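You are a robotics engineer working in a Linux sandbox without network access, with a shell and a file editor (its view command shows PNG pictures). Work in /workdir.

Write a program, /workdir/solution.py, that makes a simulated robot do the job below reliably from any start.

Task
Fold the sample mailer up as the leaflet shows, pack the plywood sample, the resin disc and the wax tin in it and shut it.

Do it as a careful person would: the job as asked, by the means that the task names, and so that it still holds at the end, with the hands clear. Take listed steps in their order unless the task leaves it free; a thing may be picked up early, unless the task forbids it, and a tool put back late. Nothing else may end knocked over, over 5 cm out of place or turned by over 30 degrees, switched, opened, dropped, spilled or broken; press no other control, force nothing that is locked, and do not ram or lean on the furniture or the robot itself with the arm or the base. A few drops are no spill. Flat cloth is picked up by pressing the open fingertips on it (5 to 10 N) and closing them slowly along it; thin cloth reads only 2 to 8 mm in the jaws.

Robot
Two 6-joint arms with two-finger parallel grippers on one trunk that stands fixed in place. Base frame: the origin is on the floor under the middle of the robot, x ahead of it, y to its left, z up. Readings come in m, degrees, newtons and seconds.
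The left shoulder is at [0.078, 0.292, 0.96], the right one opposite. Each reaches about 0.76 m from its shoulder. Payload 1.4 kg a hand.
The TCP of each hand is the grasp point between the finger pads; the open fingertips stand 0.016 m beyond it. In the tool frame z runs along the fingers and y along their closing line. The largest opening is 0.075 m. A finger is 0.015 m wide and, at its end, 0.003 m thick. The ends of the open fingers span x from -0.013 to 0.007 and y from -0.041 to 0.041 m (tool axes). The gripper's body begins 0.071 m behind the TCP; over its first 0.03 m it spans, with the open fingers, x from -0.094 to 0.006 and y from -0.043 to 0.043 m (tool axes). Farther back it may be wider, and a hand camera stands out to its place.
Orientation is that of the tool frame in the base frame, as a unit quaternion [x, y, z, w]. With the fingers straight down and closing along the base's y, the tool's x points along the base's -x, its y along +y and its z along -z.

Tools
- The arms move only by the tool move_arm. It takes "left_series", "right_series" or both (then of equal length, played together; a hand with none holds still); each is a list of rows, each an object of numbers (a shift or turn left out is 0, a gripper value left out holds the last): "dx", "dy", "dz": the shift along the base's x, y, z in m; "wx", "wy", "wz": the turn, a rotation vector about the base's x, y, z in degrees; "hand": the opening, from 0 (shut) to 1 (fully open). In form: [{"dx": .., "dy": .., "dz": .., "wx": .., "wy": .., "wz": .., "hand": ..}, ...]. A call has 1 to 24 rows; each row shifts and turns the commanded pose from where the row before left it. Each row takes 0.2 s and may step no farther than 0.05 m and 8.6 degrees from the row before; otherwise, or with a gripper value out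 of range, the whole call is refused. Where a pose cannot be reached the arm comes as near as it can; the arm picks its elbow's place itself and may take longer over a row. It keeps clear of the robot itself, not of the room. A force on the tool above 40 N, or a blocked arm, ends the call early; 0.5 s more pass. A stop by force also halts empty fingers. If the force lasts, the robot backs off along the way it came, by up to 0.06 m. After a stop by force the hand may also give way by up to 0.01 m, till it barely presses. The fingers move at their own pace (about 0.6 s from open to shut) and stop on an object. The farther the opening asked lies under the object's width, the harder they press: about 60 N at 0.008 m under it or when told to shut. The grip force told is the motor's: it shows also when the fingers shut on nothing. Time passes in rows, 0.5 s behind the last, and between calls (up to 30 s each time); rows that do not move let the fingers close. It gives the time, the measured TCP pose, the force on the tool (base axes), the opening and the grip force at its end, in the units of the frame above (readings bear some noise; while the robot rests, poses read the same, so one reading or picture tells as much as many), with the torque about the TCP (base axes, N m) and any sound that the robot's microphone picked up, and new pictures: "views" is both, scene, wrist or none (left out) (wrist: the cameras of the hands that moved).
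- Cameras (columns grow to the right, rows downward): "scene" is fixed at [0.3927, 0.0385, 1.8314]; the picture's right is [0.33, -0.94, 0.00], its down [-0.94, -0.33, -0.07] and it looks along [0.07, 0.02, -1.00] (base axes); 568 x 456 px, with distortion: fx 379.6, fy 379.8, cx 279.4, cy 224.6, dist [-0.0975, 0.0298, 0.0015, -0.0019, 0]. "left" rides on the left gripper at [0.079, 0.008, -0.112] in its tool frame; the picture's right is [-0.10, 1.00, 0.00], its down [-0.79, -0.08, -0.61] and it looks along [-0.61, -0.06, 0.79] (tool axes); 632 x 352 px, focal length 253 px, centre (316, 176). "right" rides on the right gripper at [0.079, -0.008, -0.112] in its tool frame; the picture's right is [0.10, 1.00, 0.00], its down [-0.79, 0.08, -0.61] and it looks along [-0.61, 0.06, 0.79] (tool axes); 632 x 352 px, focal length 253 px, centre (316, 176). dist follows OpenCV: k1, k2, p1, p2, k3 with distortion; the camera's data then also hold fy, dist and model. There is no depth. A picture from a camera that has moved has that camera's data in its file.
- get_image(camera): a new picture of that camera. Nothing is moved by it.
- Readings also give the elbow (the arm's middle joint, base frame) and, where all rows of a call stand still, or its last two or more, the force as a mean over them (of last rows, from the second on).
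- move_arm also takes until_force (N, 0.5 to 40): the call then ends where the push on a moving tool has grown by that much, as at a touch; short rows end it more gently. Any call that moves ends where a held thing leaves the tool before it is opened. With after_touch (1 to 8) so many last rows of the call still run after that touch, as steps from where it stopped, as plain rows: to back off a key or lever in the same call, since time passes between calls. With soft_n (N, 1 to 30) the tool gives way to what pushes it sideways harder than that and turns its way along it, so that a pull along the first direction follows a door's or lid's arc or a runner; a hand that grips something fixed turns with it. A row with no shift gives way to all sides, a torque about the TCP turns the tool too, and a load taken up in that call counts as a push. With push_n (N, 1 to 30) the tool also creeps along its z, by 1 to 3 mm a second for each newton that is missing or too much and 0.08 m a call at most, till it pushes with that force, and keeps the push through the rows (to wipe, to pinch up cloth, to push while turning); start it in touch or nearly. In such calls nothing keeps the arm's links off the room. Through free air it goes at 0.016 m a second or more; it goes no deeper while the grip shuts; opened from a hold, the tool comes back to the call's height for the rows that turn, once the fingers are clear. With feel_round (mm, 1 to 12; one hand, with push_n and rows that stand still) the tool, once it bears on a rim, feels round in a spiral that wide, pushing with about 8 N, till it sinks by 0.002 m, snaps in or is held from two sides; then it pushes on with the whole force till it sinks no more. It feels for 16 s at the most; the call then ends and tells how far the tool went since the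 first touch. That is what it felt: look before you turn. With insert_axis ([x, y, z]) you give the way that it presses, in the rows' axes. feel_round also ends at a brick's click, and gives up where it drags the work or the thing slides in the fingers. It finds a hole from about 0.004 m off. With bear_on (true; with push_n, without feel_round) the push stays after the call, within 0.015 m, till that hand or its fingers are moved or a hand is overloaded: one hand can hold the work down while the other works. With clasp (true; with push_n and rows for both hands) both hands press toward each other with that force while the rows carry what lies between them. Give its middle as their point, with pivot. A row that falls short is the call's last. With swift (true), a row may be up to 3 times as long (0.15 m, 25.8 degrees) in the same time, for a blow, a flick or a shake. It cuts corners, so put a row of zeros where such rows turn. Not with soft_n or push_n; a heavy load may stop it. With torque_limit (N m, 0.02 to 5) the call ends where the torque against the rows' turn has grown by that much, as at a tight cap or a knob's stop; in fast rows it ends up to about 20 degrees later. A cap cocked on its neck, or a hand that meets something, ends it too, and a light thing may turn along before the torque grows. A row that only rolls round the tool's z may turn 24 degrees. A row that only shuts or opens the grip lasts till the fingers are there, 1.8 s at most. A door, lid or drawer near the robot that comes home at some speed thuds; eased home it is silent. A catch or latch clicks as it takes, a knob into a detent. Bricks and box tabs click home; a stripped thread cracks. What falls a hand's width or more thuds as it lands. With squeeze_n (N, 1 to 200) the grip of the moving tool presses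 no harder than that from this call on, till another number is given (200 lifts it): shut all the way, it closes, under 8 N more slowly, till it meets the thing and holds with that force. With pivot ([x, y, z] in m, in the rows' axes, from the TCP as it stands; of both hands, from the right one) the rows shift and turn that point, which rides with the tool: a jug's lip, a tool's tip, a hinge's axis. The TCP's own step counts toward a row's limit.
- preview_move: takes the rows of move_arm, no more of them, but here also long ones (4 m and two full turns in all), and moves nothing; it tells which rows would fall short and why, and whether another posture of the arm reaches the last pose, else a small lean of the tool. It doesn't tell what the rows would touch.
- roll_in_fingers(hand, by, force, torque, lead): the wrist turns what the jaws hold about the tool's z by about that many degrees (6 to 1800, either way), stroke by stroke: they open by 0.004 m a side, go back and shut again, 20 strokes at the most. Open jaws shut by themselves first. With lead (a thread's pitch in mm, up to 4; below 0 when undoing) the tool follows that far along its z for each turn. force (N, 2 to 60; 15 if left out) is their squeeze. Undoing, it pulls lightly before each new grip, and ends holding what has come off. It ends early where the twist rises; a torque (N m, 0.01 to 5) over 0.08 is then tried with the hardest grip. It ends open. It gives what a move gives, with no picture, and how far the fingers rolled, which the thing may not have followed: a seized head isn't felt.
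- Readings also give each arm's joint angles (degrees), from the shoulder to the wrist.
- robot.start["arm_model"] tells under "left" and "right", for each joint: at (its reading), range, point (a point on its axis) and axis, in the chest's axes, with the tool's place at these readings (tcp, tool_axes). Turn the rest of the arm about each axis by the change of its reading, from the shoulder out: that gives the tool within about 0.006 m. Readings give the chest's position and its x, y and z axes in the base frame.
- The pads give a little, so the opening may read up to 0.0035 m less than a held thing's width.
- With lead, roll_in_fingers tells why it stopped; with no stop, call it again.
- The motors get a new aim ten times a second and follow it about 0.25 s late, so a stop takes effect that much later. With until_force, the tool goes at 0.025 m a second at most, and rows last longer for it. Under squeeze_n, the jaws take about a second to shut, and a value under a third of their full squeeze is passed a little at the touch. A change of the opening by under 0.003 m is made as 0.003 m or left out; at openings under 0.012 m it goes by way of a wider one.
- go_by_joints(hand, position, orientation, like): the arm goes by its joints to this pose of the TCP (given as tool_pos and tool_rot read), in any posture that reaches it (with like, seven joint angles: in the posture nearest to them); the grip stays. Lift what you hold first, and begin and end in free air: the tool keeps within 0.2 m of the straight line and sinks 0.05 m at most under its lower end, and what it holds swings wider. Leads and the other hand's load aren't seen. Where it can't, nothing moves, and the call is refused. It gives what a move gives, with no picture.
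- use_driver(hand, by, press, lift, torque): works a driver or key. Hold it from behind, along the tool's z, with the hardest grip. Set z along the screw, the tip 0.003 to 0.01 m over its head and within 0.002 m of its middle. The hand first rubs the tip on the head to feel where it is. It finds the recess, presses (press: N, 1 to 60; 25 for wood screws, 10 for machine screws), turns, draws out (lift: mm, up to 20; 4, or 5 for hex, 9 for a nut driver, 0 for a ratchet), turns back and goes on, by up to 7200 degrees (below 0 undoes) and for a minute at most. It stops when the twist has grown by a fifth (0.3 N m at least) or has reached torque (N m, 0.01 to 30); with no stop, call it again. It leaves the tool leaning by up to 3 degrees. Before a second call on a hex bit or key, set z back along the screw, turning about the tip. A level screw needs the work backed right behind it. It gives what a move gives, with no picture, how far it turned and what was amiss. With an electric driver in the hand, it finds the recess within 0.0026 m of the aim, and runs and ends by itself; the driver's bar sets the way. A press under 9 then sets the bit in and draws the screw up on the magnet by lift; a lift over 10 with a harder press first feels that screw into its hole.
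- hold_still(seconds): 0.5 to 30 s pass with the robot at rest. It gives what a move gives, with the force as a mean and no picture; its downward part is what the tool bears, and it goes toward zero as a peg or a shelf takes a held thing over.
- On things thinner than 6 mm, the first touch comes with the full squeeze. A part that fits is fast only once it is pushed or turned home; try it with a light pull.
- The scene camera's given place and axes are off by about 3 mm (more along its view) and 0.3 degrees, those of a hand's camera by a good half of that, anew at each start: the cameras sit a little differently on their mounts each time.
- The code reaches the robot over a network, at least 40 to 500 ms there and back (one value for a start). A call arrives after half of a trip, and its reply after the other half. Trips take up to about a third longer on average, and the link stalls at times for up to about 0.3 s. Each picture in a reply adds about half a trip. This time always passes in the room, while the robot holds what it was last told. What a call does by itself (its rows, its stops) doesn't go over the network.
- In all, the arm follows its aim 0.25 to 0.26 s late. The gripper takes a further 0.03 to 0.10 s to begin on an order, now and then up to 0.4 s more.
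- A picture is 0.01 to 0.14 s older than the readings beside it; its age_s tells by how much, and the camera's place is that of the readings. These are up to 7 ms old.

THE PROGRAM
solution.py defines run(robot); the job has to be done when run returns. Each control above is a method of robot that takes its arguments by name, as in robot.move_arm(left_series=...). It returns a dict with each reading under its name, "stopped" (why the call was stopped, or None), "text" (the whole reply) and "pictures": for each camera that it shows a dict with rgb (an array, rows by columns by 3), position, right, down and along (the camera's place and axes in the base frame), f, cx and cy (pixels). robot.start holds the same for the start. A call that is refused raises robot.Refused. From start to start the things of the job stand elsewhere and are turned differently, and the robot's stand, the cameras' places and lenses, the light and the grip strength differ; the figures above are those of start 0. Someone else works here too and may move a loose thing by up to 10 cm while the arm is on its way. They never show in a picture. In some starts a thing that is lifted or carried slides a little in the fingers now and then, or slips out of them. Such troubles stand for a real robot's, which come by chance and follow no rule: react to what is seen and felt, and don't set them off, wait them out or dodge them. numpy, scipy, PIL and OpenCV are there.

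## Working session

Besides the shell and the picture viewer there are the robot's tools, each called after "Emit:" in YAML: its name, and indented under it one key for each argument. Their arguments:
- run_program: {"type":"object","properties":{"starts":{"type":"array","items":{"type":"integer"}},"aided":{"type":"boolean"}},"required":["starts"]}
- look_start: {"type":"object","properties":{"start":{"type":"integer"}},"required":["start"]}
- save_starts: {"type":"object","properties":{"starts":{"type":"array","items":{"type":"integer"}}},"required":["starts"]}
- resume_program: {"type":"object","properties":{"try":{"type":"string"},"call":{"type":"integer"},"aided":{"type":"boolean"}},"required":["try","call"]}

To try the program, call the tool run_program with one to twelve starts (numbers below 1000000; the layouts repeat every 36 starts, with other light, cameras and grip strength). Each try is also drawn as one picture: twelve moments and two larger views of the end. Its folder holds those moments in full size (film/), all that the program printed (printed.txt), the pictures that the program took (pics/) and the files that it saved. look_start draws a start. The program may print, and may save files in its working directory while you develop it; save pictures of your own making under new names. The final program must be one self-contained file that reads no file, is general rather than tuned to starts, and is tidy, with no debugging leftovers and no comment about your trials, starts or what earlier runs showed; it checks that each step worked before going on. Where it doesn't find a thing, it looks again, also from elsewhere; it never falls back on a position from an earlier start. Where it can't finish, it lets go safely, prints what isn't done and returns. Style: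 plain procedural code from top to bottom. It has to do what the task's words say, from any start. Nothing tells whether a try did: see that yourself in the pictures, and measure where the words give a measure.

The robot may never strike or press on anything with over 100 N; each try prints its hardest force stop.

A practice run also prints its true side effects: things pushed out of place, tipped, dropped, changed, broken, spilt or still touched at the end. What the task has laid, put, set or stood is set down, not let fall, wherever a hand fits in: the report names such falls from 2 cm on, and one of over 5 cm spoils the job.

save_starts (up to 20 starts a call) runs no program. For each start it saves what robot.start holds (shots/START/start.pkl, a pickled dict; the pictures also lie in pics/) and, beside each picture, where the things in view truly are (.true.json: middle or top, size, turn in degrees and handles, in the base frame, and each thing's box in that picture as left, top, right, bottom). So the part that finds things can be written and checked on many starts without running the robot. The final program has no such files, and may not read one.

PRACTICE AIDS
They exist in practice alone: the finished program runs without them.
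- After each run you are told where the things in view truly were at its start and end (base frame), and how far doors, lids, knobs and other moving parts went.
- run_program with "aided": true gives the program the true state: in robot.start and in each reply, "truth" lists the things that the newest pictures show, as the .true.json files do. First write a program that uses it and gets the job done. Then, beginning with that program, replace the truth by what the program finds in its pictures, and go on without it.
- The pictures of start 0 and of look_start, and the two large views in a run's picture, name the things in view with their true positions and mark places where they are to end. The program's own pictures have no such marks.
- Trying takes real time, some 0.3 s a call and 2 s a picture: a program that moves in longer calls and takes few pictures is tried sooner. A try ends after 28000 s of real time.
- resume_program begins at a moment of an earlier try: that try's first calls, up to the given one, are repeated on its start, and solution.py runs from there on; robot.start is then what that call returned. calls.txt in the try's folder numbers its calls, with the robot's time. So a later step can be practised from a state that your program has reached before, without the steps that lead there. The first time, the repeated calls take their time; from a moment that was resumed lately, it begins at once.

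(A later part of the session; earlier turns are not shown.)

View /workdir/v/a.png

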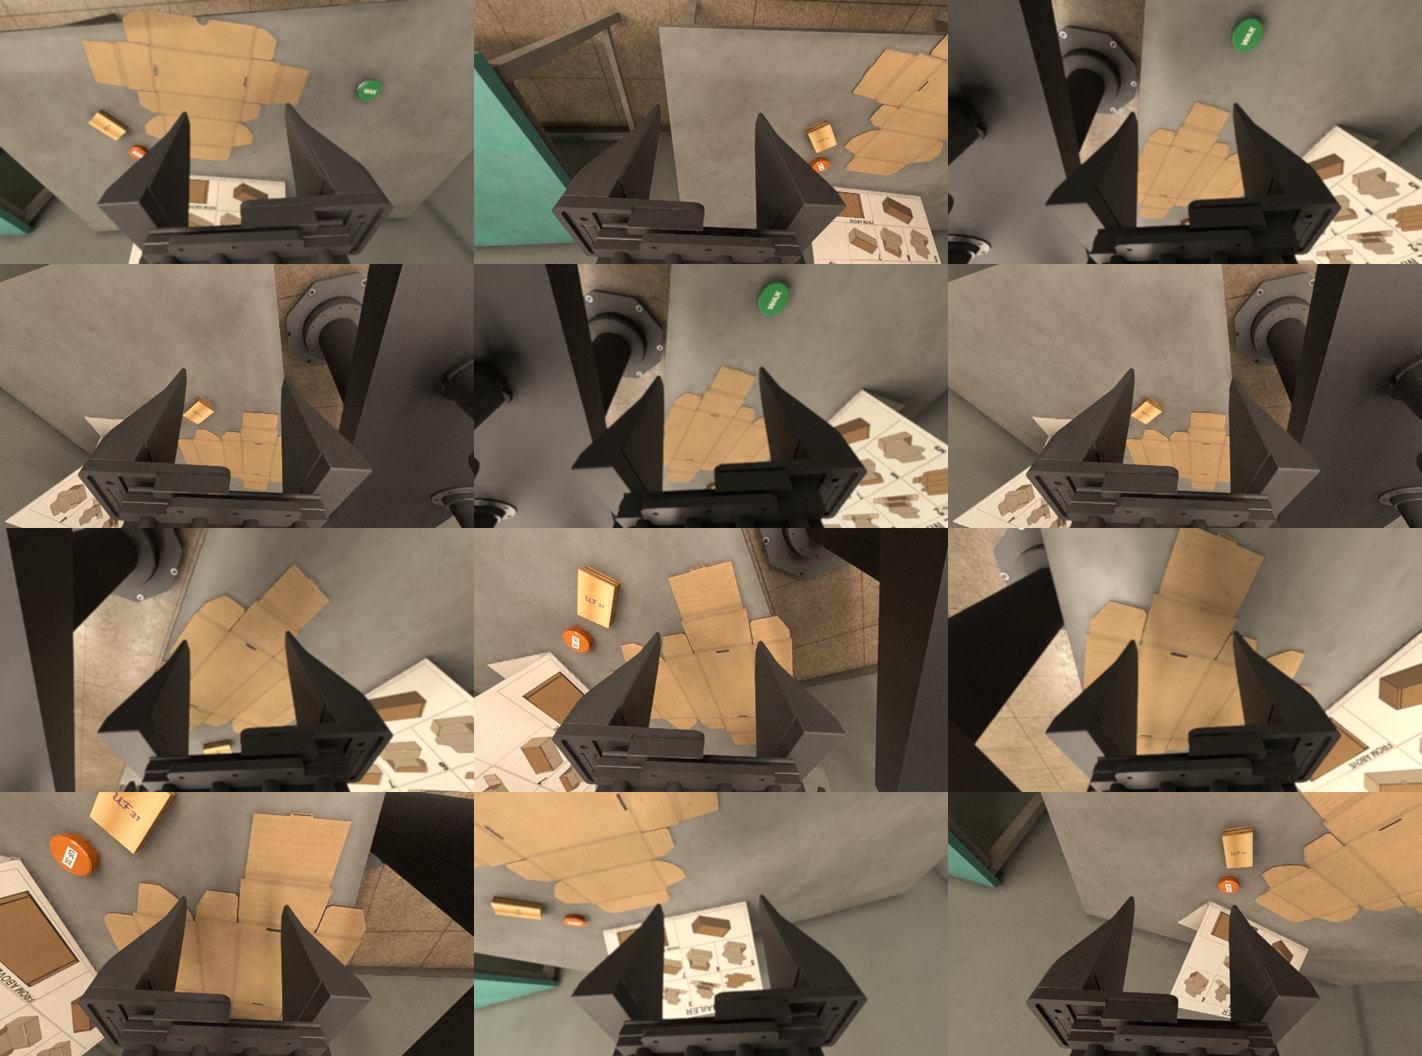

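Emit:
run_program:
  starts: [1036,1037,1038,1039,1040,1041,1042,1043,1044,1045,1046,1047]

```text
start 1036: the program ran to its end; ended at 1277 s after 817 calls; force stops 0; side effects: none; picture: runs/085_start1036/film.png
truly, at the start (base frame, m): sample mailer middle [0.559, 0.089, 0.741], turned 81.0 degrees; plywood sample middle [0.4, -0.311, 0.749], turned -18.0 degrees; sample mailer inside top [0.555, 0.09, 0.743], turned 81.0 degrees; resin disc middle [0.256, 0.012, 0.748], turned -21.0 degrees; wax tin middle [0.319, 0.415, 0.749], turned 41.0 degrees; sample mailer tuck flap middle [0.341, 0.122, 0.741], turned to -0.0 degrees (shut 90.0, open 0.0); sample mailer lid middle [0.411, 0.112, 0.741], turned to -0.0 degrees (shut 90.0, open 0.0); sample mailer right lid wing middle [0.427, 0.218, 0.741], turned to 0.0 degrees (shut 90.0, open 0.0); sample mailer back wall middle [0.484, 0.101, 0.741], turned to -0.0 degrees (shut 90.0, open 0.0); sample mailer right back ear middle [0.503, 0.214, 0.741], turned to 0.0 degrees (shut 90.0, open 0.0); sample mailer left lid wing middle [0.395, 0.005, 0.741], turned to 0.0 degrees (shut 90.0, open 0.0); sample mailer left back ear middle [0.468, -0.013, 0.741], turned to 0.0 degrees (shut 90.0, open 0.0); sample mailer right outer wall middle [0.578, 0.215, 0.741], turned to -0.0 degrees (shut 90.0, open 0.0); sample mailer right wall top middle [0.583, 0.247, 0.741], turned to -0.0 degrees (shut 90.0, open 0.0); sample mailer right inner wall middle [0.587, 0.278, 0.741], turned to -0.0 degrees (shut 90.0, open 0.0); sample mailer left outer wall middle [0.539, -0.037, 0.741], turned to -0.0 degrees (shut 90.0, open 0.0)
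truly, at the end (base frame, m): sample mailer left wall top middle [0.432, 0.118, 0.799], turned to 93.0 degrees (shut 90.0, open 0.0); sample mailer left outer wall middle [0.432, 0.121, 0.771], turned to 89.5 degrees (shut 90.0, open 0.0); sample mailer left lid wing middle [0.432, 0.108, 0.777], turned to 94.8 degrees (shut 90.0, open 0.0); sample mailer right wall top middle [0.412, -0.072, 0.799], turned to 94.4 degrees (shut 90.0, open 0.0); sample mailer right outer wall middle [0.411, -0.075, 0.771], turned to 89.5 degrees (shut 90.0, open 0.0); sample mailer right inner wall middle [0.412, -0.068, 0.771], turned to 84.9 degrees (shut 90.0, open 0.0); sample mailer front wall middle [0.375, 0.028, 0.77], turned to 89.1 degrees (shut 90.0, open 0.0); sample mailer lid middle [0.422, 0.023, 0.797], turned to 91.4 degrees (shut 90.0, open 0.0); sample mailer back wall middle [0.467, 0.018, 0.771], turned to 91.3 degrees (shut 90.0, open 0.0)
truly, parts that move: sample mailer tuck flap turns from 90 (shut) to 0 (open) degrees: -0 at the start, -2.6 to 137.3 on the way, 88.2 at the end; sample mailer lid turns from 90 (shut) to 0 (open) degrees: -0 at the start, -14.7 to 91.5 on the way, 91.4 at the end; sample mailer right lid wing turns from 90 (shut) to 0 (open) degrees: 0 at the start, -1.2 to 163.7 on the way, 94.9 at the end; sample mailer back wall turns from 90 (shut) to 0 (open) degrees: -0 at the start, -0.2 to 124.5 on the way, 91.3 at the end; sample mailer right back ear turns from 90 (shut) to 0 (open) degrees: 0 at the start, -5.3 to 153.1 on the way, 89.4 at the end; sample mailer left lid wing turns from 90 (shut) to 0 (open) degrees: 0 at the start, 0 to 163.6 on the way, 94.8 at the end; sample mailer left back ear turns from 90 (shut) to 0 (open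) degrees: 0 at the start, -5.3 to 148 on the way, 89.4 at the end; sample mailer right outer wall turns from 90 (shut) to 0 (open) degrees: -0 at the start, -0.2 to 90.4 on the way, 89.5 at the end
The mailer is folded, packed and shut.

start 1037: the program ran to its end; ended at 941 s after 799 calls; force stops 0; side effects: none; picture: runs/085_start1037/film.png
truly, at the start (base frame, m): sample mailer middle [0.398, -0.069, 0.741], turned 20.0 degrees; plywood sample middle [0.451, -0.318, 0.749], turned 121.0 degrees; sample mailer inside top [0.397, -0.065, 0.743], turned 20.0 degrees; resin disc middle [0.558, -0.273, 0.748], turned -12.0 degrees; wax tin middle [0.326, 0.298, 0.749], turned -162.0 degrees; sample mailer left lid wing middle [0.246, 0.035, 0.741], turned to 0.0 degrees (shut 90.0, open 0.0); sample mailer lid middle [0.347, 0.072, 0.741], turned to -0.0 degrees (shut 90.0, open 0.0); sample mailer left back ear middle [0.265, -0.038, 0.741], turned to 0.0 degrees (shut 90.0, open 0.0); sample mailer tuck flap middle [0.323, 0.138, 0.741], turned to -0.0 degrees (shut 90.0, open 0.0); sample mailer back wall middle [0.372, 0.003, 0.741], turned to -0.0 degrees (shut 90.0, open 0.0); sample mailer left outer wall middle [0.278, -0.112, 0.741], turned to -0.0 degrees (shut 90.0, open 0.0); sample mailer left front ear middle [0.315, -0.177, 0.741], turned to -0.0 degrees (shut 90.0, open 0.0); sample mailer left wall top middle [0.248, -0.123, 0.741], turned to -0.0 degrees (shut 90.0, open 0.0); sample mailer right lid wing middle [0.449, 0.108, 0.741], turned to 0.0 degrees (shut 90.0, open 0.0); sample mailer left inner wall middle [0.218, -0.134, 0.741], turned to -0.0 degrees (shut 90.0, open 0.0); sample mailer front wall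 middle [0.423, -0.139, 0.741], turned to 0.0 degrees (shut 90.0, open 0.0)
truly, at the end (base frame, m): sample mailer left wall top middle [0.428, 0.103, 0.799], turned to 94.5 degrees (shut 90.0, open 0.0); sample mailer right wall top middle [0.415, -0.087, 0.799], turned to 94.6 degrees (shut 90.0, open 0.0); sample mailer left outer wall middle [0.429, 0.107, 0.771], turned to 89.5 degrees (shut 90.0, open 0.0); sample mailer left inner wall middle [0.428, 0.099, 0.771], turned to 84.8 degrees (shut 90.0, open 0.0); sample mailer right outer wall middle [0.415, -0.09, 0.771], turned to 89.5 degrees (shut 90.0, open 0.0); sample mailer left lid wing middle [0.429, 0.094, 0.777], turned to 93.5 degrees (shut 90.0, open 0.0); sample mailer right inner wall middle [0.415, -0.083, 0.771], turned to 84.7 degrees (shut 90.0, open 0.0); sample mailer right lid wing middle [0.417, -0.077, 0.776], turned to 93.5 degrees (shut 90.0, open 0.0); sample mailer front wall middle [0.375, 0.012, 0.77], turned to 89.1 degrees (shut 90.0, open 0.0); sample mailer lid middle [0.422, 0.008, 0.797], turned to 91.5 degrees (shut 90.0, open 0.0)
truly, parts that move: sample mailer left lid wing turns from 90 (shut) to 0 (open) degrees: 0 at the start, -0.1 to 163.1 on the way, 93.5 at the end; sample mailer lid turns from 90 (shut) to 0 (open) degrees: -0 at the start, -14.2 to 91.5 on the way, 91.5 at the end; sample mailer left back ear turns from 90 (shut) to 0 (open) degrees: 0 at the start, -1 to 148.2 on the way, 89.4 at the end; sample mailer tuck flap turns from 90 (shut) to 0 (open) degrees: -0 at the start, -2.2 to 135.4 on the way, 88.1 at the end; sample mailer back wall turns from 90 (shut) to 0 (open) degrees: -0 at the start, -0.1 to 91.6 on the way, 91.3 at the end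; sample mailer left outer wall turns from 90 (shut) to 0 (open) degrees: -0 at the start, -0.1 to 90.4 on the way, 89.5 at the end; sample mailer left front ear turns from 90 (shut) to 0 (open) degrees: -0 at the start, -13 to 163.3 on the way, 89.4 at the end; sample mailer left wall top turns from 90 (shut) to 0 (open) degrees: -0 at the start, -0.1 to 153.1 on the way, 94.5 at the end
The mailer is folded, packed and shut.

start 1038: the program ran to its end; ended at 870 s after 781 calls; force stops 0; side effects: none; picture: runs/085_start1038/film.png
truly, at the start (base frame, m): sample mailer middle [0.362, 0.096, 0.741], turned -79.0 degrees; plywood sample middle [0.401, -0.255, 0.749], turned 89.0 degrees; sample mailer inside top [0.366, 0.097, 0.743], turned -79.0 degrees; resin disc middle [0.489, -0.113, 0.748], turned -72.0 degrees; wax tin middle [0.237, 0.3, 0.749], turned -102.0 degrees; sample mailer left outer wall middle [0.337, 0.221, 0.741], turned to -0.0 degrees (shut 90.0, open 0.0); sample mailer right front ear middle [0.313, -0.032, 0.741], turned to -0.0 degrees (shut 90.0, open 0.0); sample mailer left back ear middle [0.412, 0.223, 0.741], turned to 0.0 degrees (shut 90.0, open 0.0); sample mailer right inner wall middle [0.4, -0.092, 0.741], turned to -0.0 degrees (shut 90.0, open 0.0); sample mailer right wall top middle [0.394, -0.061, 0.741], turned to -0.0 degrees (shut 90.0, open 0.0); sample mailer left wall top middle [0.331, 0.253, 0.741], turned to -0.0 degrees (shut 90.0, open 0.0); sample mailer left front ear middle [0.267, 0.194, 0.741], turned to -0.0 degrees (shut 90.0, open 0.0); sample mailer right outer wall middle [0.388, -0.029, 0.741], turned to -0.0 degrees (shut 90.0, open 0.0); sample mailer back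 wall middle [0.437, 0.111, 0.741], turned to -0.0 degrees (shut 90.0, open 0.0); sample mailer front wall middle [0.289, 0.081, 0.741], turned to 0.0 degrees (shut 90.0, open 0.0); sample mailer left inner wall middle [0.325, 0.283, 0.741], turned to -0.0 degrees (shut 90.0, open 0.0)
truly, at the end (base frame, m): sample mailer left wall top middle [0.416, 0.107, 0.799], turned to 94.4 degrees (shut 90.0, open 0.0); sample mailer left outer wall middle [0.416, 0.111, 0.771], turned to 89.5 degrees (shut 90.0, open 0.0); sample mailer left inner wall middle [0.416, 0.104, 0.771], turned to 84.9 degrees (shut 90.0, open 0.0); sample mailer left lid wing middle [0.417, 0.098, 0.777], turned to 93.9 degrees (shut 90.0, open 0.0); sample mailer right wall top middle [0.405, -0.083, 0.799], turned to 94.3 degrees (shut 90.0, open 0.0); sample mailer right outer wall middle [0.405, -0.086, 0.771], turned to 89.5 degrees (shut 90.0, open 0.0); sample mailer right inner wall middle [0.405, -0.079, 0.771], turned to 85.0 degrees (shut 90.0, open 0.0); sample mailer right lid wing middle [0.407, -0.073, 0.776], turned to 94.9 degrees (shut 90.0, open 0.0); sample mailer front wall middle [0.363, 0.015, 0.77], turned to 89.1 degrees (shut 90.0, open 0.0); sample mailer lid middle [0.411, 0.012, 0.797], turned to 91.5 degrees (shut 90.0, open 0.0); sample mailer back wall middle [0.456, 0.01, 0.771], turned to 91.3 degrees (shut 90.0, open 0.0)
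truly, parts that move: sample mailer left outer wall turns from 90 (shut) to 0 (open) degrees: -0 at the start, -0.1 to 90.4 on the way, 89.5 at the end; sample mailer right front ear turns from 90 (shut) to 0 (open) degrees: -0 at the start, -10.9 to 162 on the way, 89.4 at the end; sample mailer left back ear turns from 90 (shut) to 0 (open) degrees: 0 at the start, -1.1 to 147.3 on the way, 89.4 at the end; sample mailer right inner wall turns from 90 (shut) to 0 (open) degrees: -0 at the start, -1.8 to 112.2 on the way, 85 at the end; sample mailer right wall top turns from 90 (shut) to 0 (open) degrees: -0 at the start, -0 to 154.3 on the way, 94.3 at the end; sample mailer left wall top turns from 90 (shut) to 0 (open) degrees: -0 at the start, -0 to 151.1 on the way, 94.4 at the end; sample mailer left front ear turns from 90 (shut) to 0 (open) degrees: -0 at the start, -10.9 to 155.4 on the way, 89.4 at the end; sample mailer right outer wall turns from 90 (shut) to 0 (open) degrees: -0 at the start, -0.2 to 90.4 on the way, 89.5 at the end
The mailer is folded, packed and shut.

start 1039: the program ran to its end; ended at 1001 s after 803 calls; force stops 0; side effects: none; picture: runs/085_start1039/film.png
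truly, at the start (base frame, m): sample mailer middle [0.402, 0.048, 0.741], turned -43.0 degrees; plywood sample middle [0.529, -0.175, 0.749], turned 60.0 degrees; sample mailer inside top [0.405, 0.051, 0.743], turned -43.0 degrees; resin disc middle [0.42, -0.16, 0.748], turned 141.0 degrees; wax tin middle [0.4, 0.37, 0.749], turned -160.0 degrees; sample mailer left back ear middle [0.368, 0.181, 0.741], turned to 0.0 degrees (shut 90.0, open 0.0); sample mailer left outer wall middle [0.308, 0.135, 0.741], turned to -0.0 degrees (shut 90.0, open 0.0); sample mailer left wall top middle [0.285, 0.157, 0.741], turned to -0.0 degrees (shut 90.0, open 0.0); sample mailer left inner wall middle [0.262, 0.178, 0.741], turned to -0.0 degrees (shut 90.0, open 0.0); sample mailer left lid wing middle [0.424, 0.231, 0.741], turned to 0.0 degrees (shut 90.0, open 0.0); sample mailer back wall middle [0.453, 0.104, 0.741], turned to -0.0 degrees (shut 90.0, open 0.0); sample mailer left front ear middle [0.267, 0.072, 0.741], turned to -0.0 degrees (shut 90.0, open 0.0); sample mailer lid middle [0.504, 0.158, 0.741], turned to -0.0 degrees (shut 90.0, open 0.0); sample mailer front wall middle [0.351, -0.007, 0.741], turned to 0.0 degrees (shut 90.0, open 0.0); sample mailer tuck flap middle [0.551, 0.21, 0.741], turned to -0.0 degrees (shut 90.0, open 0.0); sample mailer right back ear middle [0.537, 0.025, 0.741], turned to 0.0 degrees (shut 90.0, open 0.0)
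truly, at the end (base frame, m): sample mailer middle [0.405, -0.002, 0.741], turned -88.0 degrees; sample mailer left wall top middle [0.402, 0.093, 0.799], turned to 94.7 degrees (shut 90.0, open 0.0); sample mailer right wall top middle [0.408, -0.097, 0.799], turned to 94.1 degrees (shut 90.0, open 0.0); sample mailer left outer wall middle [0.402, 0.097, 0.771], turned to 89.5 degrees (shut 90.0, open 0.0); sample mailer right outer wall middle [0.408, -0.1, 0.771], turned to 89.5 degrees (shut 90.0, open 0.0); sample mailer left inner wall middle [0.402, 0.089, 0.771], turned to 84.6 degrees (shut 90.0, open 0.0); sample mailer left lid wing middle [0.404, 0.084, 0.777], turned to 93.1 degrees (shut 90.0, open 0.0); sample mailer right inner wall middle [0.408, -0.093, 0.771], turned to 85.1 degrees (shut 90.0, open 0.0); sample mailer right lid wing middle [0.409, -0.087, 0.777], turned to 94.4 degrees (shut 90.0, open 0.0); sample mailer lid middle [0.405, -0.002, 0.797], turned to 91.4 degrees (shut 90.0, open 0.0); sample mailer front wall middle [0.358, -0.003, 0.77], turned to 89.1 degrees (shut 90.0, open 0.0); sample mailer tuck flap middle [0.361, -0.003, 0.77], turned to 88.2 degrees (shut 90.0, open 0.0)
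truly, parts that move: sample mailer left back ear turns from 90 (shut) to 0 (open) degrees: 0 at the start, -1.1 to 148.6 on the way, 89.4 at the end; sample mailer left outer wall turns from 90 (shut) to 0 (open) degrees: -0 at the start, -0.1 to 90.4 on the way, 89.5 at the end; sample mailer left wall top turns from 90 (shut) to 0 (open) degrees: -0 at the start, -0.1 to 156.2 on the way, 94.7 at the end; sample mailer left inner wall turns from 90 (shut) to 0 (open) degrees: -0 at the start, -2.3 to 111.8 on the way, 84.6 at the end; sample mailer left lid wing turns from 90 (shut) to 0 (open) degrees: 0 at the start, 0 to 161.7 on the way, 93.1 at the end; sample mailer back wall turns from 90 (shut) to 0 (open) degrees: -0 at the start, -0.7 to 91.4 on the way, 91.3 at the end; sample mailer left front ear turns from 90 (shut) to 0 (open) degrees: -0 at the start, -22.1 to 160.8 on the way, 89.4 at the end; sample mailer lid turns from 90 (shut) to 0 (open) degrees: -0 at the start, -10.3 to 91.5 on the way, 91.4 at the end
The mailer is folded, packed and shut.

start 1040: the program ran to its end; ended at 953 s after 773 calls; force stops 0; side effects: none; picture: runs/085_start1040/film.png
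truly, at the start (base frame, m): sample mailer middle [0.399, 0.161, 0.741], turned -78.0 degrees; plywood sample middle [0.448, -0.187, 0.749], turned 29.0 degrees; sample mailer inside top [0.403, 0.162, 0.743], turned -78.0 degrees; resin disc middle [0.569, -0.098, 0.748], turned -165.0 degrees; wax tin middle [0.544, 0.437, 0.749], turned 38.0 degrees; sample mailer left front ear middle [0.303, 0.258, 0.741], turned to -0.0 degrees (shut 90.0, open 0.0); sample mailer left outer wall middle [0.373, 0.286, 0.741], turned to -0.0 degrees (shut 90.0, open 0.0); sample mailer left wall top middle [0.366, 0.317, 0.741], turned to -0.0 degrees (shut 90.0, open 0.0); sample mailer front wall middle [0.325, 0.146, 0.741], turned to 0.0 degrees (shut 90.0, open 0.0); sample mailer left inner wall middle [0.36, 0.348, 0.741], turned to -0.0 degrees (shut 90.0, open 0.0); sample mailer left back ear middle [0.448, 0.289, 0.741], turned to 0.0 degrees (shut 90.0, open 0.0); sample mailer back wall middle [0.473, 0.176, 0.741], turned to -0.0 degrees (shut 90.0, open 0.0); sample mailer right front ear middle [0.35, 0.033, 0.741], turned to -0.0 degrees (shut 90.0, open 0.0); sample mailer left lid wing middle [0.523, 0.297, 0.741], turned to 0.0 degrees (shut 90.0, open 0.0); sample mailer right outer wall middle [0.425, 0.036, 0.741], turned to -0.0 degrees (shut 90.0, open 0.0); sample mailer lid middle [0.545, 0.192, 0.741], turned to -0.0 degrees (shut 90.0, open 0.0)
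truly, at the end (base frame, m): sample mailer left wall top middle [0.43, 0.106, 0.799], turned to 94.4 degrees (shut 90.0, open 0.0); sample mailer left outer wall middle [0.43, 0.109, 0.771], turned to 89.5 degrees (shut 90.0, open 0.0); sample mailer right wall top middle [0.414, -0.084, 0.799], turned to 94.5 degrees (shut 90.0, open 0.0); sample mailer left inner wall middle [0.429, 0.102, 0.771], turned to 84.9 degrees (shut 90.0, open 0.0); sample mailer left lid wing middle [0.431, 0.096, 0.777], turned to 93.5 degrees (shut 90.0, open 0.0); sample mailer right outer wall middle [0.414, -0.088, 0.771], turned to 89.5 degrees (shut 90.0, open 0.0); sample mailer right inner wall middle [0.414, -0.08, 0.771], turned to 84.8 degrees (shut 90.0, open 0.0); sample mailer right lid wing middle [0.416, -0.075, 0.776], turned to 94.3 degrees (shut 90.0, open 0.0); sample mailer front wall middle [0.375, 0.015, 0.77], turned to 89.1 degrees (shut 90.0, open 0.0); sample mailer lid middle [0.422, 0.011, 0.797], turned to 91.5 degrees (shut 90.0, open 0.0)
truly, parts that move: sample mailer left front ear turns from 90 (shut) to 0 (open) degrees: -0 at the start, -13.3 to 159.2 on the way, 89.4 at the end; sample mailer left outer wall turns from 90 (shut) to 0 (open) degrees: -0 at the start, -0.1 to 90.4 on the way, 89.5 at the end; sample mailer left wall top turns from 90 (shut) to 0 (open) degrees: -0 at the start, -0.1 to 149.6 on the way, 94.4 at the end; sample mailer front wall turns from 90 (shut) to 0 (open) degrees: 0 at the start, 0 to 141.2 on the way, 89.1 at the end; sample mailer left inner wall turns from 90 (shut) to 0 (open) degrees: -0 at the start, -0 to 112.4 on the way, 84.9 at the end; sample mailer left back ear turns from 90 (shut) to 0 (open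) degrees: 0 at the start, -1 to 144.1 on the way, 89.4 at the end; sample mailer back wall turns from 90 (shut) to 0 (open) degrees: -0 at the start, -0.4 to 91.4 on the way, 91.3 at the end; sample mailer right front ear turns from 90 (shut) to 0 (open) degrees: -0 at the start, -13.3 to 166.5 on the way, 89.4 at the end
The mailer is folded, packed and shut.

start 1041: the program ran to its end; ended at 893 s after 773 calls; force stops 0; side effects: none; picture: runs/085_start1041/film.png
truly, at the start (base frame, m): sample mailer middle [0.399, 0.128, 0.741], turned -70.0 degrees; plywood sample middle [0.456, -0.244, 0.749], turned 120.0 degrees; sample mailer inside top [0.402, 0.129, 0.743], turned -70.0 degrees; resin disc middle [0.413, -0.139, 0.748], turned -38.0 degrees; wax tin middle [0.368, 0.415, 0.749], turned -22.0 degrees; sample mailer left front ear middle [0.29, 0.212, 0.741], turned to -0.0 degrees (shut 90.0, open 0.0); sample mailer left outer wall middle [0.356, 0.248, 0.741], turned to -0.0 degrees (shut 90.0, open 0.0); sample mailer left wall top middle [0.345, 0.279, 0.741], turned to -0.0 degrees (shut 90.0, open 0.0); sample mailer front wall middle [0.328, 0.103, 0.741], turned to 0.0 degrees (shut 90.0, open 0.0); sample mailer left inner wall middle [0.334, 0.308, 0.741], turned to -0.0 degrees (shut 90.0, open 0.0); sample mailer left back ear middle [0.43, 0.261, 0.741], turned to 0.0 degrees (shut 90.0, open 0.0); sample mailer back wall middle [0.47, 0.154, 0.741], turned to -0.0 degrees (shut 90.0, open 0.0); sample mailer left lid wing middle [0.503, 0.28, 0.741], turned to 0.0 degrees (shut 90.0, open 0.0); sample mailer lid middle [0.539, 0.178, 0.741], turned to -0.0 degrees (shut 90.0, open 0.0); sample mailer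 right front ear middle [0.368, -0.005, 0.741], turned to -0.0 degrees (shut 90.0, open 0.0); sample mailer right outer wall middle [0.441, 0.008, 0.741], turned to -0.0 degrees (shut 90.0, open 0.0)
truly, at the end (base frame, m): sample mailer left wall top middle [0.424, 0.108, 0.799], turned to 94.4 degrees (shut 90.0, open 0.0); sample mailer left outer wall middle [0.424, 0.111, 0.771], turned to 89.5 degrees (shut 90.0, open 0.0); sample mailer right wall top middle [0.413, -0.082, 0.799], turned to 94.2 degrees (shut 90.0, open 0.0); sample mailer left lid wing middle [0.425, 0.097, 0.777], turned to 96.7 degrees (shut 90.0, open 0.0); sample mailer right outer wall middle [0.413, -0.086, 0.771], turned to 89.5 degrees (shut 90.0, open 0.0); sample mailer right inner wall middle [0.413, -0.078, 0.771], turned to 85.0 degrees (shut 90.0, open 0.0); sample mailer front wall middle [0.372, 0.015, 0.77], turned to 89.1 degrees (shut 90.0, open 0.0); sample mailer lid middle [0.419, 0.013, 0.797], turned to 91.5 degrees (shut 90.0, open 0.0)
truly, parts that move: sample mailer left front ear turns from 90 (shut) to 0 (open) degrees: -0 at the start, -16 to 157.4 on the way, 89.4 at the end; sample mailer left outer wall turns from 90 (shut) to 0 (open) degrees: -0 at the start, -0.1 to 90.8 on the way, 89.5 at the end; sample mailer left wall top turns from 90 (shut) to 0 (open) degrees: -0 at the start, -0 to 151.5 on the way, 94.4 at the end; sample mailer front wall turns from 90 (shut) to 0 (open) degrees: 0 at the start, 0 to 142.1 on the way, 89.1 at the end; sample mailer left inner wall turns from 90 (shut) to 0 (open) degrees: -0 at the start, -0.7 to 112 on the way, 84.9 at the end; sample mailer left back ear turns from 90 (shut) to 0 (open) degrees: 0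 at the start, -1.1 to 145.6 on the way, 89.4 at the end; sample mailer back wall turns from 90 (shut) to 0 (open) degrees: -0 at the start, -0.2 to 91.4 on the way, 91.3 at the end; sample mailer left lid wing turns from 90 (shut) to 0 (open) degrees: 0 at the start, 0 to 162.8 on the way, 96.7 at the end
The mailer is folded, packed and shut.

start 1042: the program ran to its end; ended at 872 s after 747 calls; force stops 0; side effects: none; picture: runs/085_start1042/film.png
truly, at the start (base frame, m): sample mailer middle [0.335, 0.129, 0.741], turned -105.0 degrees; plywood sample middle [0.35, -0.168, 0.749], turned -2.0 degrees; sample mailer inside top [0.338, 0.128, 0.743], turned -105.0 degrees; resin disc middle [0.457, -0.176, 0.748], turned -123.0 degrees; wax tin middle [0.41, 0.427, 0.749], turned 16.0 degrees; sample mailer right inner wall middle [0.285, -0.056, 0.741], turned to -0.0 degrees (shut 90.0, open 0.0); sample mailer right wall top middle [0.293, -0.025, 0.741], turned to -0.0 degrees (shut 90.0, open 0.0); sample mailer right outer wall middle [0.301, 0.006, 0.741], turned to -0.0 degrees (shut 90.0, open 0.0); sample mailer right front ear middle [0.233, 0.037, 0.741], turned to -0.0 degrees (shut 90.0, open 0.0); sample mailer right back ear middle [0.376, -0.001, 0.741], turned to 0.0 degrees (shut 90.0, open 0.0); sample mailer left front ear middle [0.293, 0.259, 0.741], turned to -0.0 degrees (shut 90.0, open 0.0); sample mailer right lid wing middle [0.45, -0.014, 0.741], turned to 0.0 degrees (shut 90.0, open 0.0); sample mailer left outer wall middle [0.368, 0.252, 0.741], turned to -0.0 degrees (shut 90.0, open 0.0); sample mailer left wall top middle [0.376, 0.283, 0.741], turned to -0.0 degrees (shut 90.0, open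 0.0); sample mailer front wall middle [0.262, 0.149, 0.741], turned to 0.0 degrees (shut 90.0, open 0.0); sample mailer left inner wall middle [0.385, 0.314, 0.741], turned to -0.0 degrees (shut 90.0, open 0.0)
truly, at the end (base frame, m): sample mailer left wall top middle [0.436, 0.1, 0.799], turned to 94.5 degrees (shut 90.0, open 0.0); sample mailer left outer wall middle [0.436, 0.103, 0.771], turned to 89.5 degrees (shut 90.0, open 0.0); sample mailer right wall top middle [0.421, -0.09, 0.799], turned to 94.2 degrees (shut 90.0, open 0.0); sample mailer left inner wall middle [0.436, 0.096, 0.771], turned to 84.7 degrees (shut 90.0, open 0.0); sample mailer left lid wing middle [0.437, 0.091, 0.776], turned to 92.5 degrees (shut 90.0, open 0.0); sample mailer right outer wall middle [0.421, -0.093, 0.771], turned to 89.5 degrees (shut 90.0, open 0.0); sample mailer right inner wall middle [0.422, -0.086, 0.771], turned to 85.1 degrees (shut 90.0, open 0.0); sample mailer right lid wing middle [0.424, -0.08, 0.776], turned to 94.4 degrees (shut 90.0, open 0.0); sample mailer front wall middle [0.382, 0.008, 0.77], turned to 89.1 degrees (shut 90.0, open 0.0); sample mailer lid middle [0.429, 0.005, 0.797], turned to 91.5 degrees (shut 90.0, open 0.0)
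truly, parts that move: sample mailer right inner wall turns from 90 (shut) to 0 (open) degrees: -0 at the start, -0.4 to 111.5 on the way, 85.1 at the end; sample mailer right wall top turns from 90 (shut) to 0 (open) degrees: -0 at the start, -0.1 to 99.3 on the way, 94.2 at the end; sample mailer right outer wall turns from 90 (shut) to 0 (open) degrees: -0 at the start, -0.2 to 90.4 on the way, 89.5 at the end; sample mailer right front ear turns from 90 (shut) to 0 (open) degrees: -0 at the start, -10.2 to 169.3 on the way, 89.4 at the end; sample mailer right back ear turns from 90 (shut) to 0 (open) degrees: 0 at the start, -5.1 to 153.8 on the way, 89.4 at the end; sample mailer left front ear turns from 90 (shut) to 0 (open) degrees: -0 at the start, -10.2 to 159.2 on the way, 89.4 at the end; sample mailer right lid wing turns from 90 (shut) to 0 (open) degrees: 0 at the start, 0 to 164.3 on the way, 94.4 at the end; sample mailer left outer wall turns from 90 (shut) to 0 (open) degrees: -0 at the start, -0.1 to 90.4 on the way, 89.5 at the end
The mailer is folded, packed and shut.

start 1043: the program ran to its end; ended at 1040 s after 888 calls; force stops 0; side effects: none; picture: runs/085_start1043/film.png
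truly, at the start (base frame, m): sample mailer middle [0.571, 0.183, 0.741], turned 110.0 degrees; plywood sample middle [0.702, -0.19, 0.749], turned -7.0 degrees; sample mailer inside top [0.567, 0.181, 0.743], turned 110.0 degrees; resin disc middle [0.579, -0.193, 0.748], turned -15.0 degrees; wax tin middle [0.532, 0.46, 0.749], turned 81.0 degrees; sample mailer right lid wing middle [0.394, 0.234, 0.741], turned to 0.0 degrees (shut 90.0, open 0.0); sample mailer tuck flap middle [0.364, 0.109, 0.741], turned to -0.0 degrees (shut 90.0, open 0.0); sample mailer lid middle [0.43, 0.132, 0.741], turned to -0.0 degrees (shut 90.0, open 0.0); sample mailer right back ear middle [0.463, 0.266, 0.741], turned to 0.0 degrees (shut 90.0, open 0.0); sample mailer back wall middle [0.5, 0.157, 0.741], turned to -0.0 degrees (shut 90.0, open 0.0); sample mailer left lid wing middle [0.467, 0.031, 0.741], turned to 0.0 degrees (shut 90.0, open 0.0); sample mailer right outer wall middle [0.528, 0.303, 0.741], turned to -0.0 degrees (shut 90.0, open 0.0); sample mailer right wall top middle [0.517, 0.333, 0.741], turned to -0.0 degrees (shut 90.0, open 0.0); sample mailer right inner wall middle [0.507, 0.363, 0.741], turned to -0.0 degrees (shut 90.0, open 0.0); sample mailer left back ear middle [0.54, 0.049, 0.741], turned to 0.0 degrees (shut 90.0, open 0.0); sample mailer right front ear middle [0.602, 0.316, 0.741], turned to -0.0 degrees (shut 90.0, open 0.0)
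truly, at the end (base frame, m): sample mailer middle [0.426, -0.009, 0.741], turned -93.0 degrees; sample mailer right wall top middle [0.42, -0.104, 0.799], turned to 94.3 degrees (shut 90.0, open 0.0); sample mailer left wall top middle [0.431, 0.086, 0.799], turned to 94.5 degrees (shut 90.0, open 0.0); sample mailer right outer wall middle [0.42, -0.107, 0.771], turned to 89.5 degrees (shut 90.0, open 0.0); sample mailer left outer wall middle [0.431, 0.09, 0.771], turned to 89.5 degrees (shut 90.0, open 0.0); sample mailer right inner wall middle [0.421, -0.1, 0.771], turned to 85.0 degrees (shut 90.0, open 0.0); sample mailer left inner wall middle [0.431, 0.082, 0.771], turned to 84.8 degrees (shut 90.0, open 0.0); sample mailer right lid wing middle [0.422, -0.094, 0.776], turned to 94.2 degrees (shut 90.0, open 0.0); sample mailer left lid wing middle [0.432, 0.077, 0.777], turned to 94.0 degrees (shut 90.0, open 0.0); sample mailer front wall middle [0.379, -0.006, 0.77], turned to 89.1 degrees (shut 90.0, open 0.0); sample mailer tuck flap middle [0.382, -0.006, 0.769], turned to 88.1 degrees (shut 90.0, open 0.0); sample mailer lid middle [0.426, -0.009, 0.797], turned to 91.5 degrees (shut 90.0, open 0.0)
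truly, parts that move: sample mailer right lid wing turns from 90 (shut) to 0 (open) degrees: 0 at the start, -1.5 to 164.1 on the way, 94.2 at the end; sample mailer tuck flap turns from 90 (shut) to 0 (open) degrees: -0 at the start, -3.1 to 133.3 on the way, 88.1 at the end; sample mailer lid turns from 90 (shut) to 0 (open) degrees: -0 at the start, -12.2 to 91.5 on the way, 91.5 at the end; sample mailer right back ear turns from 90 (shut) to 0 (open) degrees: 0 at the start, -5.2 to 153.3 on the way, 89.4 at the end; sample mailer back wall turns from 90 (shut) to 0 (open) degrees: -0 at the start, -0.1 to 91.4 on the way, 91.3 at the end; sample mailer left lid wing turns from 90 (shut) to 0 (open) degrees: 0 at the start, 0 to 163.7 on the way, 94 at the end; sample mailer right outer wall turns from 90 (shut) to 0 (open) degrees: -0 at the start, -0.2 to 90.4 on the way, 89.5 at the end; sample mailer right wall top turns from 90 (shut) to 0 (open) degrees: -0 at the start, -0.1 to 99.7 on the way, 94.3 at the end
The mailer is folded, packed and shut.

start 1044: the program ran to its end; ended at 938 s after 814 calls; force stops 0; side effects: none; picture: runs/085_start1044/film.png
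truly, at the start (base frame, m): sample mailer middle [0.485, 0.105, 0.741], turned -11.0 degrees; plywood sample middle [0.366, -0.075, 0.749], turned -64.0 degrees; sample mailer inside top [0.486, 0.109, 0.743], turned -11.0 degrees; resin disc middle [0.378, -0.205, 0.748], turned -20.0 degrees; wax tin middle [0.427, 0.418, 0.749], turned 174.0 degrees; sample mailer left back ear middle [0.387, 0.2, 0.741], turned to 0.0 degrees (shut 90.0, open 0.0); sample mailer left wall top middle [0.329, 0.136, 0.741], turned to -0.0 degrees (shut 90.0, open 0.0); sample mailer left outer wall middle [0.36, 0.129, 0.741], turned to -0.0 degrees (shut 90.0, open 0.0); sample mailer left inner wall middle [0.298, 0.142, 0.741], turned to -0.0 degrees (shut 90.0, open 0.0); sample mailer left lid wing middle [0.408, 0.272, 0.741], turned to 0.0 degrees (shut 90.0, open 0.0); sample mailer left front ear middle [0.358, 0.055, 0.741], turned to -0.0 degrees (shut 90.0, open 0.0); sample mailer back wall middle [0.5, 0.179, 0.741], turned to -0.0 degrees (shut 90.0, open 0.0); sample mailer lid middle [0.514, 0.252, 0.741], turned to -0.0 degrees (shut 90.0, open 0.0); sample mailer front wall middle [0.471, 0.031, 0.741], turned to 0.0 degrees (shut 90.0, open 0.0); sample mailer tuck flap middle [0.527, 0.321, 0.741], turned to -0.0 degrees (shut 90.0, open 0.0); sample mailer right back ear middle [0.612, 0.156, 0.741], turned to 0.0 degrees (shut 90.0, open 0.0)
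truly, at the end (base frame, m): sample mailer left wall top middle [0.431, 0.115, 0.799], turned to 94.6 degrees (shut 90.0, open 0.0); sample mailer left outer wall middle [0.431, 0.118, 0.771], turned to 89.5 degrees (shut 90.0, open 0.0); sample mailer left inner wall middle [0.43, 0.111, 0.771], turned to 84.7 degrees (shut 90.0, open 0.0); sample mailer right wall top middle [0.409, -0.074, 0.799], turned to 94.4 degrees (shut 90.0, open 0.0); sample mailer left lid wing middle [0.431, 0.105, 0.777], turned to 93.4 degrees (shut 90.0, open 0.0); sample mailer right outer wall middle [0.408, -0.078, 0.771], turned to 89.5 degrees (shut 90.0, open 0.0); sample mailer right inner wall middle [0.409, -0.071, 0.771], turned to 84.9 degrees (shut 90.0, open 0.0); sample mailer front wall middle [0.373, 0.026, 0.77], turned to 89.1 degrees (shut 90.0, open 0.0); sample mailer lid middle [0.42, 0.02, 0.797], turned to 91.5 degrees (shut 90.0, open 0.0)
truly, parts that move: sample mailer left back ear turns from 90 (shut) to 0 (open) degrees: 0 at the start, -1 to 146.5 on the way, 89.4 at the end; sample mailer left wall top turns from 90 (shut) to 0 (open) degrees: -0 at the start, -0.1 to 154.5 on the way, 94.6 at the end; sample mailer left outer wall turns from 90 (shut) to 0 (open) degrees: -0 at the start, -0.1 to 90.4 on the way, 89.5 at the end; sample mailer left inner wall turns from 90 (shut) to 0 (open) degrees: -0 at the start, -0.6 to 111.5 on the way, 84.7 at the end; sample mailer left lid wing turns from 90 (shut) to 0 (open) degrees: 0 at the start, 0 to 162.8 on the way, 93.4 at the end; sample mailer left front ear turns from 90 (shut) to 0 (open) degrees: -0 at the start, -12.5 to 157.2 on the way, 89.4 at the end; sample mailer back wall turns from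 90 (shut) to 0 (open) degrees: -0 at the start, -0.7 to 91.4 on the way, 91.3 at the end; sample mailer lid turns from 90 (shut) to 0 (open) degrees: -0 at the start, -12.6 to 91.5 on the way, 91.5 at the end
The mailer is folded, packed and shut.

start 1045: the program ran to its end; ended at 908 s after 753 calls; force stops 0; side effects: none; picture: runs/085_start1045/film.png
truly, at the start (base frame, m): sample mailer middle [0.42, 0.087, 0.741], turned -91.0 degrees; plywood sample middle [0.5, -0.09, 0.749], turned 105.0 degrees; sample mailer inside top [0.424, 0.087, 0.743], turned -91.0 degrees; resin disc middle [0.323, -0.117, 0.748], turned 153.0 degrees; wax tin middle [0.495, 0.36, 0.749], turned 127.0 degrees; sample mailer left front ear middle [0.348, 0.204, 0.741], turned to -0.0 degrees (shut 90.0, open 0.0); sample mailer right front ear middle [0.343, -0.026, 0.741], turned to -0.0 degrees (shut 90.0, open 0.0); sample mailer left outer wall middle [0.423, 0.214, 0.741], turned to -0.0 degrees (shut 90.0, open 0.0); sample mailer right wall top middle [0.416, -0.073, 0.741], turned to -0.0 degrees (shut 90.0, open 0.0); sample mailer left wall top middle [0.423, 0.247, 0.741], turned to -0.0 degrees (shut 90.0, open 0.0); sample mailer right inner wall middle [0.415, -0.104, 0.741], turned to -0.0 degrees (shut 90.0, open 0.0); sample mailer right outer wall middle [0.417, -0.041, 0.741], turned to -0.0 degrees (shut 90.0, open 0.0); sample mailer left inner wall middle [0.424, 0.278, 0.741], turned to -0.0 degrees (shut 90.0, open 0.0); sample mailer front wall middle [0.345, 0.089, 0.741], turned to 0.0 degrees (shut 90.0, open 0.0); sample mailer left back ear middle [0.496, 0.2, 0.741], turned to 0.0 degrees (shut 90.0, open 0.0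); sample mailer right back ear middle [0.491, -0.03, 0.741], turned to 0.0 degrees (shut 90.0, open 0.0)
truly, at the end (base frame, m): sample mailer left wall top middle [0.407, 0.089, 0.799], turned to 94.5 degrees (shut 90.0, open 0.0); sample mailer right wall top middle [0.403, -0.101, 0.799], turned to 94.4 degrees (shut 90.0, open 0.0); sample mailer left outer wall middle [0.407, 0.093, 0.771], turned to 89.5 degrees (shut 90.0, open 0.0); sample mailer right outer wall middle [0.403, -0.104, 0.771], turned to 89.5 degrees (shut 90.0, open 0.0); sample mailer left inner wall middle [0.407, 0.086, 0.771], turned to 84.8 degrees (shut 90.0, open 0.0); sample mailer right inner wall middle [0.403, -0.097, 0.771], turned to 84.8 degrees (shut 90.0, open 0.0); sample mailer left lid wing middle [0.408, 0.08, 0.777], turned to 92.7 degrees (shut 90.0, open 0.0); sample mailer lid middle [0.405, -0.006, 0.797], turned to 91.4 degrees (shut 90.0, open 0.0); sample mailer front wall middle [0.358, -0.005, 0.77], turned to 89.1 degrees (shut 90.0, open 0.0)
truly, parts that move: sample mailer left front ear turns from 90 (shut) to 0 (open) degrees: -0 at the start, -16.4 to 155.5 on the way, 89.4 at the end; sample mailer right front ear turns from 90 (shut) to 0 (open) degrees: -0 at the start, -16.4 to 162.5 on the way, 89.4 at the end; sample mailer left outer wall turns from 90 (shut) to 0 (open) degrees: -0 at the start, -0.1 to 90.4 on the way, 89.5 at the end; sample mailer right wall top turns from 90 (shut) to 0 (open) degrees: -0 at the start, -0 to 151.5 on the way, 94.4 at the end; sample mailer left wall top turns from 90 (shut) to 0 (open) degrees: -0 at the start, -0 to 152.8 on the way, 94.5 at the end; sample mailer right inner wall turns from 90 (shut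) to 0 (open) degrees: -0 at the start, -0 to 110.5 on the way, 84.8 at the end; sample mailer right outer wall turns from 90 (shut) to 0 (open) degrees: -0 at the start, -0.2 to 90.4 on the way, 89.5 at the end; sample mailer left inner wall turns from 90 (shut) to 0 (open) degrees: -0 at the start, -1.1 to 111.2 on the way, 84.8 at the end
The mailer is folded, packed and shut.

start 1046: the program ran to its end; ended at 948 s after 839 calls; force stops 1, the hardest at 40 N; side effects: none; picture: runs/085_start1046/film.png
truly, at the start (base frame, m): sample mailer middle [0.434, 0.043, 0.741], turned 145.0 degrees; plywood sample middle [0.482, -0.216, 0.749], turned 74.0 degrees; sample mailer inside top [0.432, 0.04, 0.743], turned 145.0 degrees; resin disc middle [0.543, -0.298, 0.748], turned -58.0 degrees; wax tin middle [0.396, 0.32, 0.749], turned -111.0 degrees; sample mailer right wall top middle [0.304, 0.136, 0.741], turned to -0.0 degrees (shut 90.0, open 0.0); sample mailer right inner wall middle [0.278, 0.154, 0.741], turned to -0.0 degrees (shut 90.0, open 0.0); sample mailer right outer wall middle [0.33, 0.117, 0.741], turned to -0.0 degrees (shut 90.0, open 0.0); sample mailer right front ear middle [0.383, 0.17, 0.741], turned to -0.0 degrees (shut 90.0, open 0.0); sample mailer right back ear middle [0.297, 0.049, 0.741], turned to 0.0 degrees (shut 90.0, open 0.0); sample mailer right lid wing middle [0.26, -0.016, 0.741], turned to 0.0 degrees (shut 90.0, open 0.0); sample mailer front wall middle [0.478, 0.104, 0.741], turned to 0.0 degrees (shut 90.0, open 0.0); sample mailer back wall middle [0.39, -0.019, 0.741], turned to -0.0 degrees (shut 90.0, open 0.0); sample mailer lid middle [0.347, -0.079, 0.741], turned to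 -0.0 degrees (shut 90.0, open 0.0); sample mailer tuck flap middle [0.307, -0.136, 0.741], turned to -0.0 degrees (shut 90.0, open 0.0); sample mailer left front ear middle [0.571, 0.037, 0.741], turned to -0.0 degrees (shut 90.0, open 0.0)
truly, at the end (base frame, m): sample mailer middle [0.415, 0.004, 0.741], turned -94.0 degrees; sample mailer left wall top middle [0.421, 0.099, 0.799], turned to 94.9 degrees (shut 90.0, open 0.0); sample mailer left outer wall middle [0.422, 0.103, 0.771], turned to 89.5 degrees (shut 90.0, open 0.0); sample mailer right wall top middle [0.409, -0.091, 0.799], turned to 94.6 degrees (shut 90.0, open 0.0); sample mailer left inner wall middle [0.421, 0.096, 0.771], turned to 84.4 degrees (shut 90.0, open 0.0); sample mailer left lid wing middle [0.422, 0.09, 0.777], turned to 92.7 degrees (shut 90.0, open 0.0); sample mailer right outer wall middle [0.408, -0.094, 0.771], turned to 89.5 degrees (shut 90.0, open 0.0); sample mailer right inner wall middle [0.409, -0.087, 0.771], turned to 84.7 degrees (shut 90.0, open 0.0); sample mailer right lid wing middle [0.411, -0.081, 0.777], turned to 93.3 degrees (shut 90.0, open 0.0); sample mailer front wall middle [0.368, 0.008, 0.77], turned to 89.1 degrees (shut 90.0, open 0.0); sample mailer lid middle [0.415, 0.004, 0.797], turned to 91.3 degrees (shut 90.0, open 0.0)
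truly, parts that move: sample mailer right wall top turns from 90 (shut) to 0 (open) degrees: -0 at the start, -0.2 to 154.8 on the way, 94.6 at the end; sample mailer right inner wall turns from 90 (shut) to 0 (open) degrees: -0 at the start, -0.4 to 111 on the way, 84.7 at the end; sample mailer right outer wall turns from 90 (shut) to 0 (open) degrees: -0 at the start, -0.4 to 90.4 on the way, 89.5 at the end; sample mailer right front ear turns from 90 (shut) to 0 (open) degrees: -0 at the start, -8.8 to 158.4 on the way, 89.4 at the end; sample mailer right back ear turns from 90 (shut) to 0 (open) degrees: 0 at the start, -5.8 to 152.7 on the way, 89.4 at the end; sample mailer right lid wing turns from 90 (shut) to 0 (open) degrees: 0 at the start, -1.6 to 162.3 on the way, 93.3 at the end; sample mailer front wall turns from 90 (shut) to 0 (open) degrees: 0 at the start, -0.2 to 139 on the way, 89.1 at the end; sample mailer back wall turns from 90 (shut) to 0 (open) degrees: -0 at the start, -0.7 to 91.4 on the way, 91.3 at the end
The mailer is folded, packed and shut.

start 1047: the program ran to its end; ended at 869 s after 791 calls; force stops 0; side effects: none; picture: runs/085_start1047/film.png
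truly, at the start (base frame, m): sample mailer middle [0.315, 0.242, 0.741], turned -143.0 degrees; plywood sample middle [0.308, -0.16, 0.749], turned 3.0 degrees; sample mailer inside top [0.317, 0.239, 0.743], turned -143.0 degrees; resin disc middle [0.554, 0.016, 0.748], turned -111.0 degrees; wax tin middle [0.34, 0.456, 0.749], turned -57.0 degrees; sample mailer right lid wing middle [0.318, 0.058, 0.741], turned to 0.0 degrees (shut 90.0, open 0.0); sample mailer right back ear middle [0.267, 0.114, 0.741], turned to 0.0 degrees (shut 90.0, open 0.0); sample mailer right wall top middle [0.187, 0.146, 0.741], turned to -0.0 degrees (shut 90.0, open 0.0); sample mailer right inner wall middle [0.162, 0.127, 0.741], turned to -0.0 degrees (shut 90.0, open 0.0); sample mailer right outer wall middle [0.213, 0.165, 0.741], turned to -0.0 degrees (shut 90.0, open 0.0); sample mailer lid middle [0.405, 0.122, 0.741], turned to -0.0 degrees (shut 90.0, open 0.0); sample mailer front wall middle [0.27, 0.302, 0.741], turned to 0.0 degrees (shut 90.0, open 0.0); sample mailer back wall middle [0.36, 0.181, 0.741], turned to -0.0 degrees (shut 90.0, open 0.0); sample mailer tuck flap middle [0.447, 0.066, 0.741], turned to -0.0 degrees (shut 90.0, open 0.0); sample mailer right front ear middle [0.178, 0.232, 0.741], turned to -0.0 degrees (shut 90.0, open 0.0); sample mailer left front ear middle [0.362, 0.37, 0.741], turned to -0.0 degrees (shut 90.0, open 0.0)
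truly, at the end (base frame, m): sample mailer middle [0.422, 0.005, 0.741], turned -97.0 degrees; sample mailer left wall top middle [0.434, 0.1, 0.799], turned to 94.3 degrees (shut 90.0, open 0.0); sample mailer right wall top middle [0.409, -0.089, 0.799], turned to 94.3 degrees (shut 90.0, open 0.0); sample mailer left outer wall middle [0.434, 0.103, 0.771], turned to 89.5 degrees (shut 90.0, open 0.0); sample mailer left inner wall middle [0.433, 0.096, 0.771], turned to 85.0 degrees (shut 90.0, open 0.0); sample mailer left lid wing middle [0.434, 0.09, 0.777], turned to 94.0 degrees (shut 90.0, open 0.0); sample mailer right outer wall middle [0.409, -0.093, 0.771], turned to 89.5 degrees (shut 90.0, open 0.0); sample mailer right inner wall middle [0.41, -0.085, 0.771], turned to 85.0 degrees (shut 90.0, open 0.0); sample mailer front wall middle [0.375, 0.011, 0.77], turned to 89.1 degrees (shut 90.0, open 0.0); sample mailer lid middle [0.422, 0.005, 0.797], turned to 91.5 degrees (shut 90.0, open 0.0)
truly, parts that move: sample mailer right lid wing turns from 90 (shut) to 0 (open) degrees: 0 at the start, -1.5 to 163.9 on the way, 94.1 at the end; sample mailer right back ear turns from 90 (shut) to 0 (open) degrees: 0 at the start, -5.1 to 152.7 on the way, 89.4 at the end; sample mailer right wall top turns from 90 (shut) to 0 (open) degrees: -0 at the start, -0 to 153.1 on the way, 94.3 at the end; sample mailer right inner wall turns from 90 (shut) to 0 (open) degrees: -0 at the start, -1 to 111.5 on the way, 85 at the end; sample mailer right outer wall turns from 90 (shut) to 0 (open) degrees: -0 at the start, -0.2 to 90.4 on the way, 89.5 at the end; sample mailer lid turns from 90 (shut) to 0 (open) degrees: -0 at the start, -13.1 to 91.5 on the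 way, 91.5 at the end; sample mailer front wall turns from 90 (shut) to 0 (open) degrees: 0 at the start, -0.2 to 140.7 on the way, 89.1 at the end; sample mailer back wall turns from 90 (shut) to 0 (open) degrees: -0 at the start, -0.4 to 91.4 on the way, 91.3 at the end
The mailer is folded, packed and shut.
```

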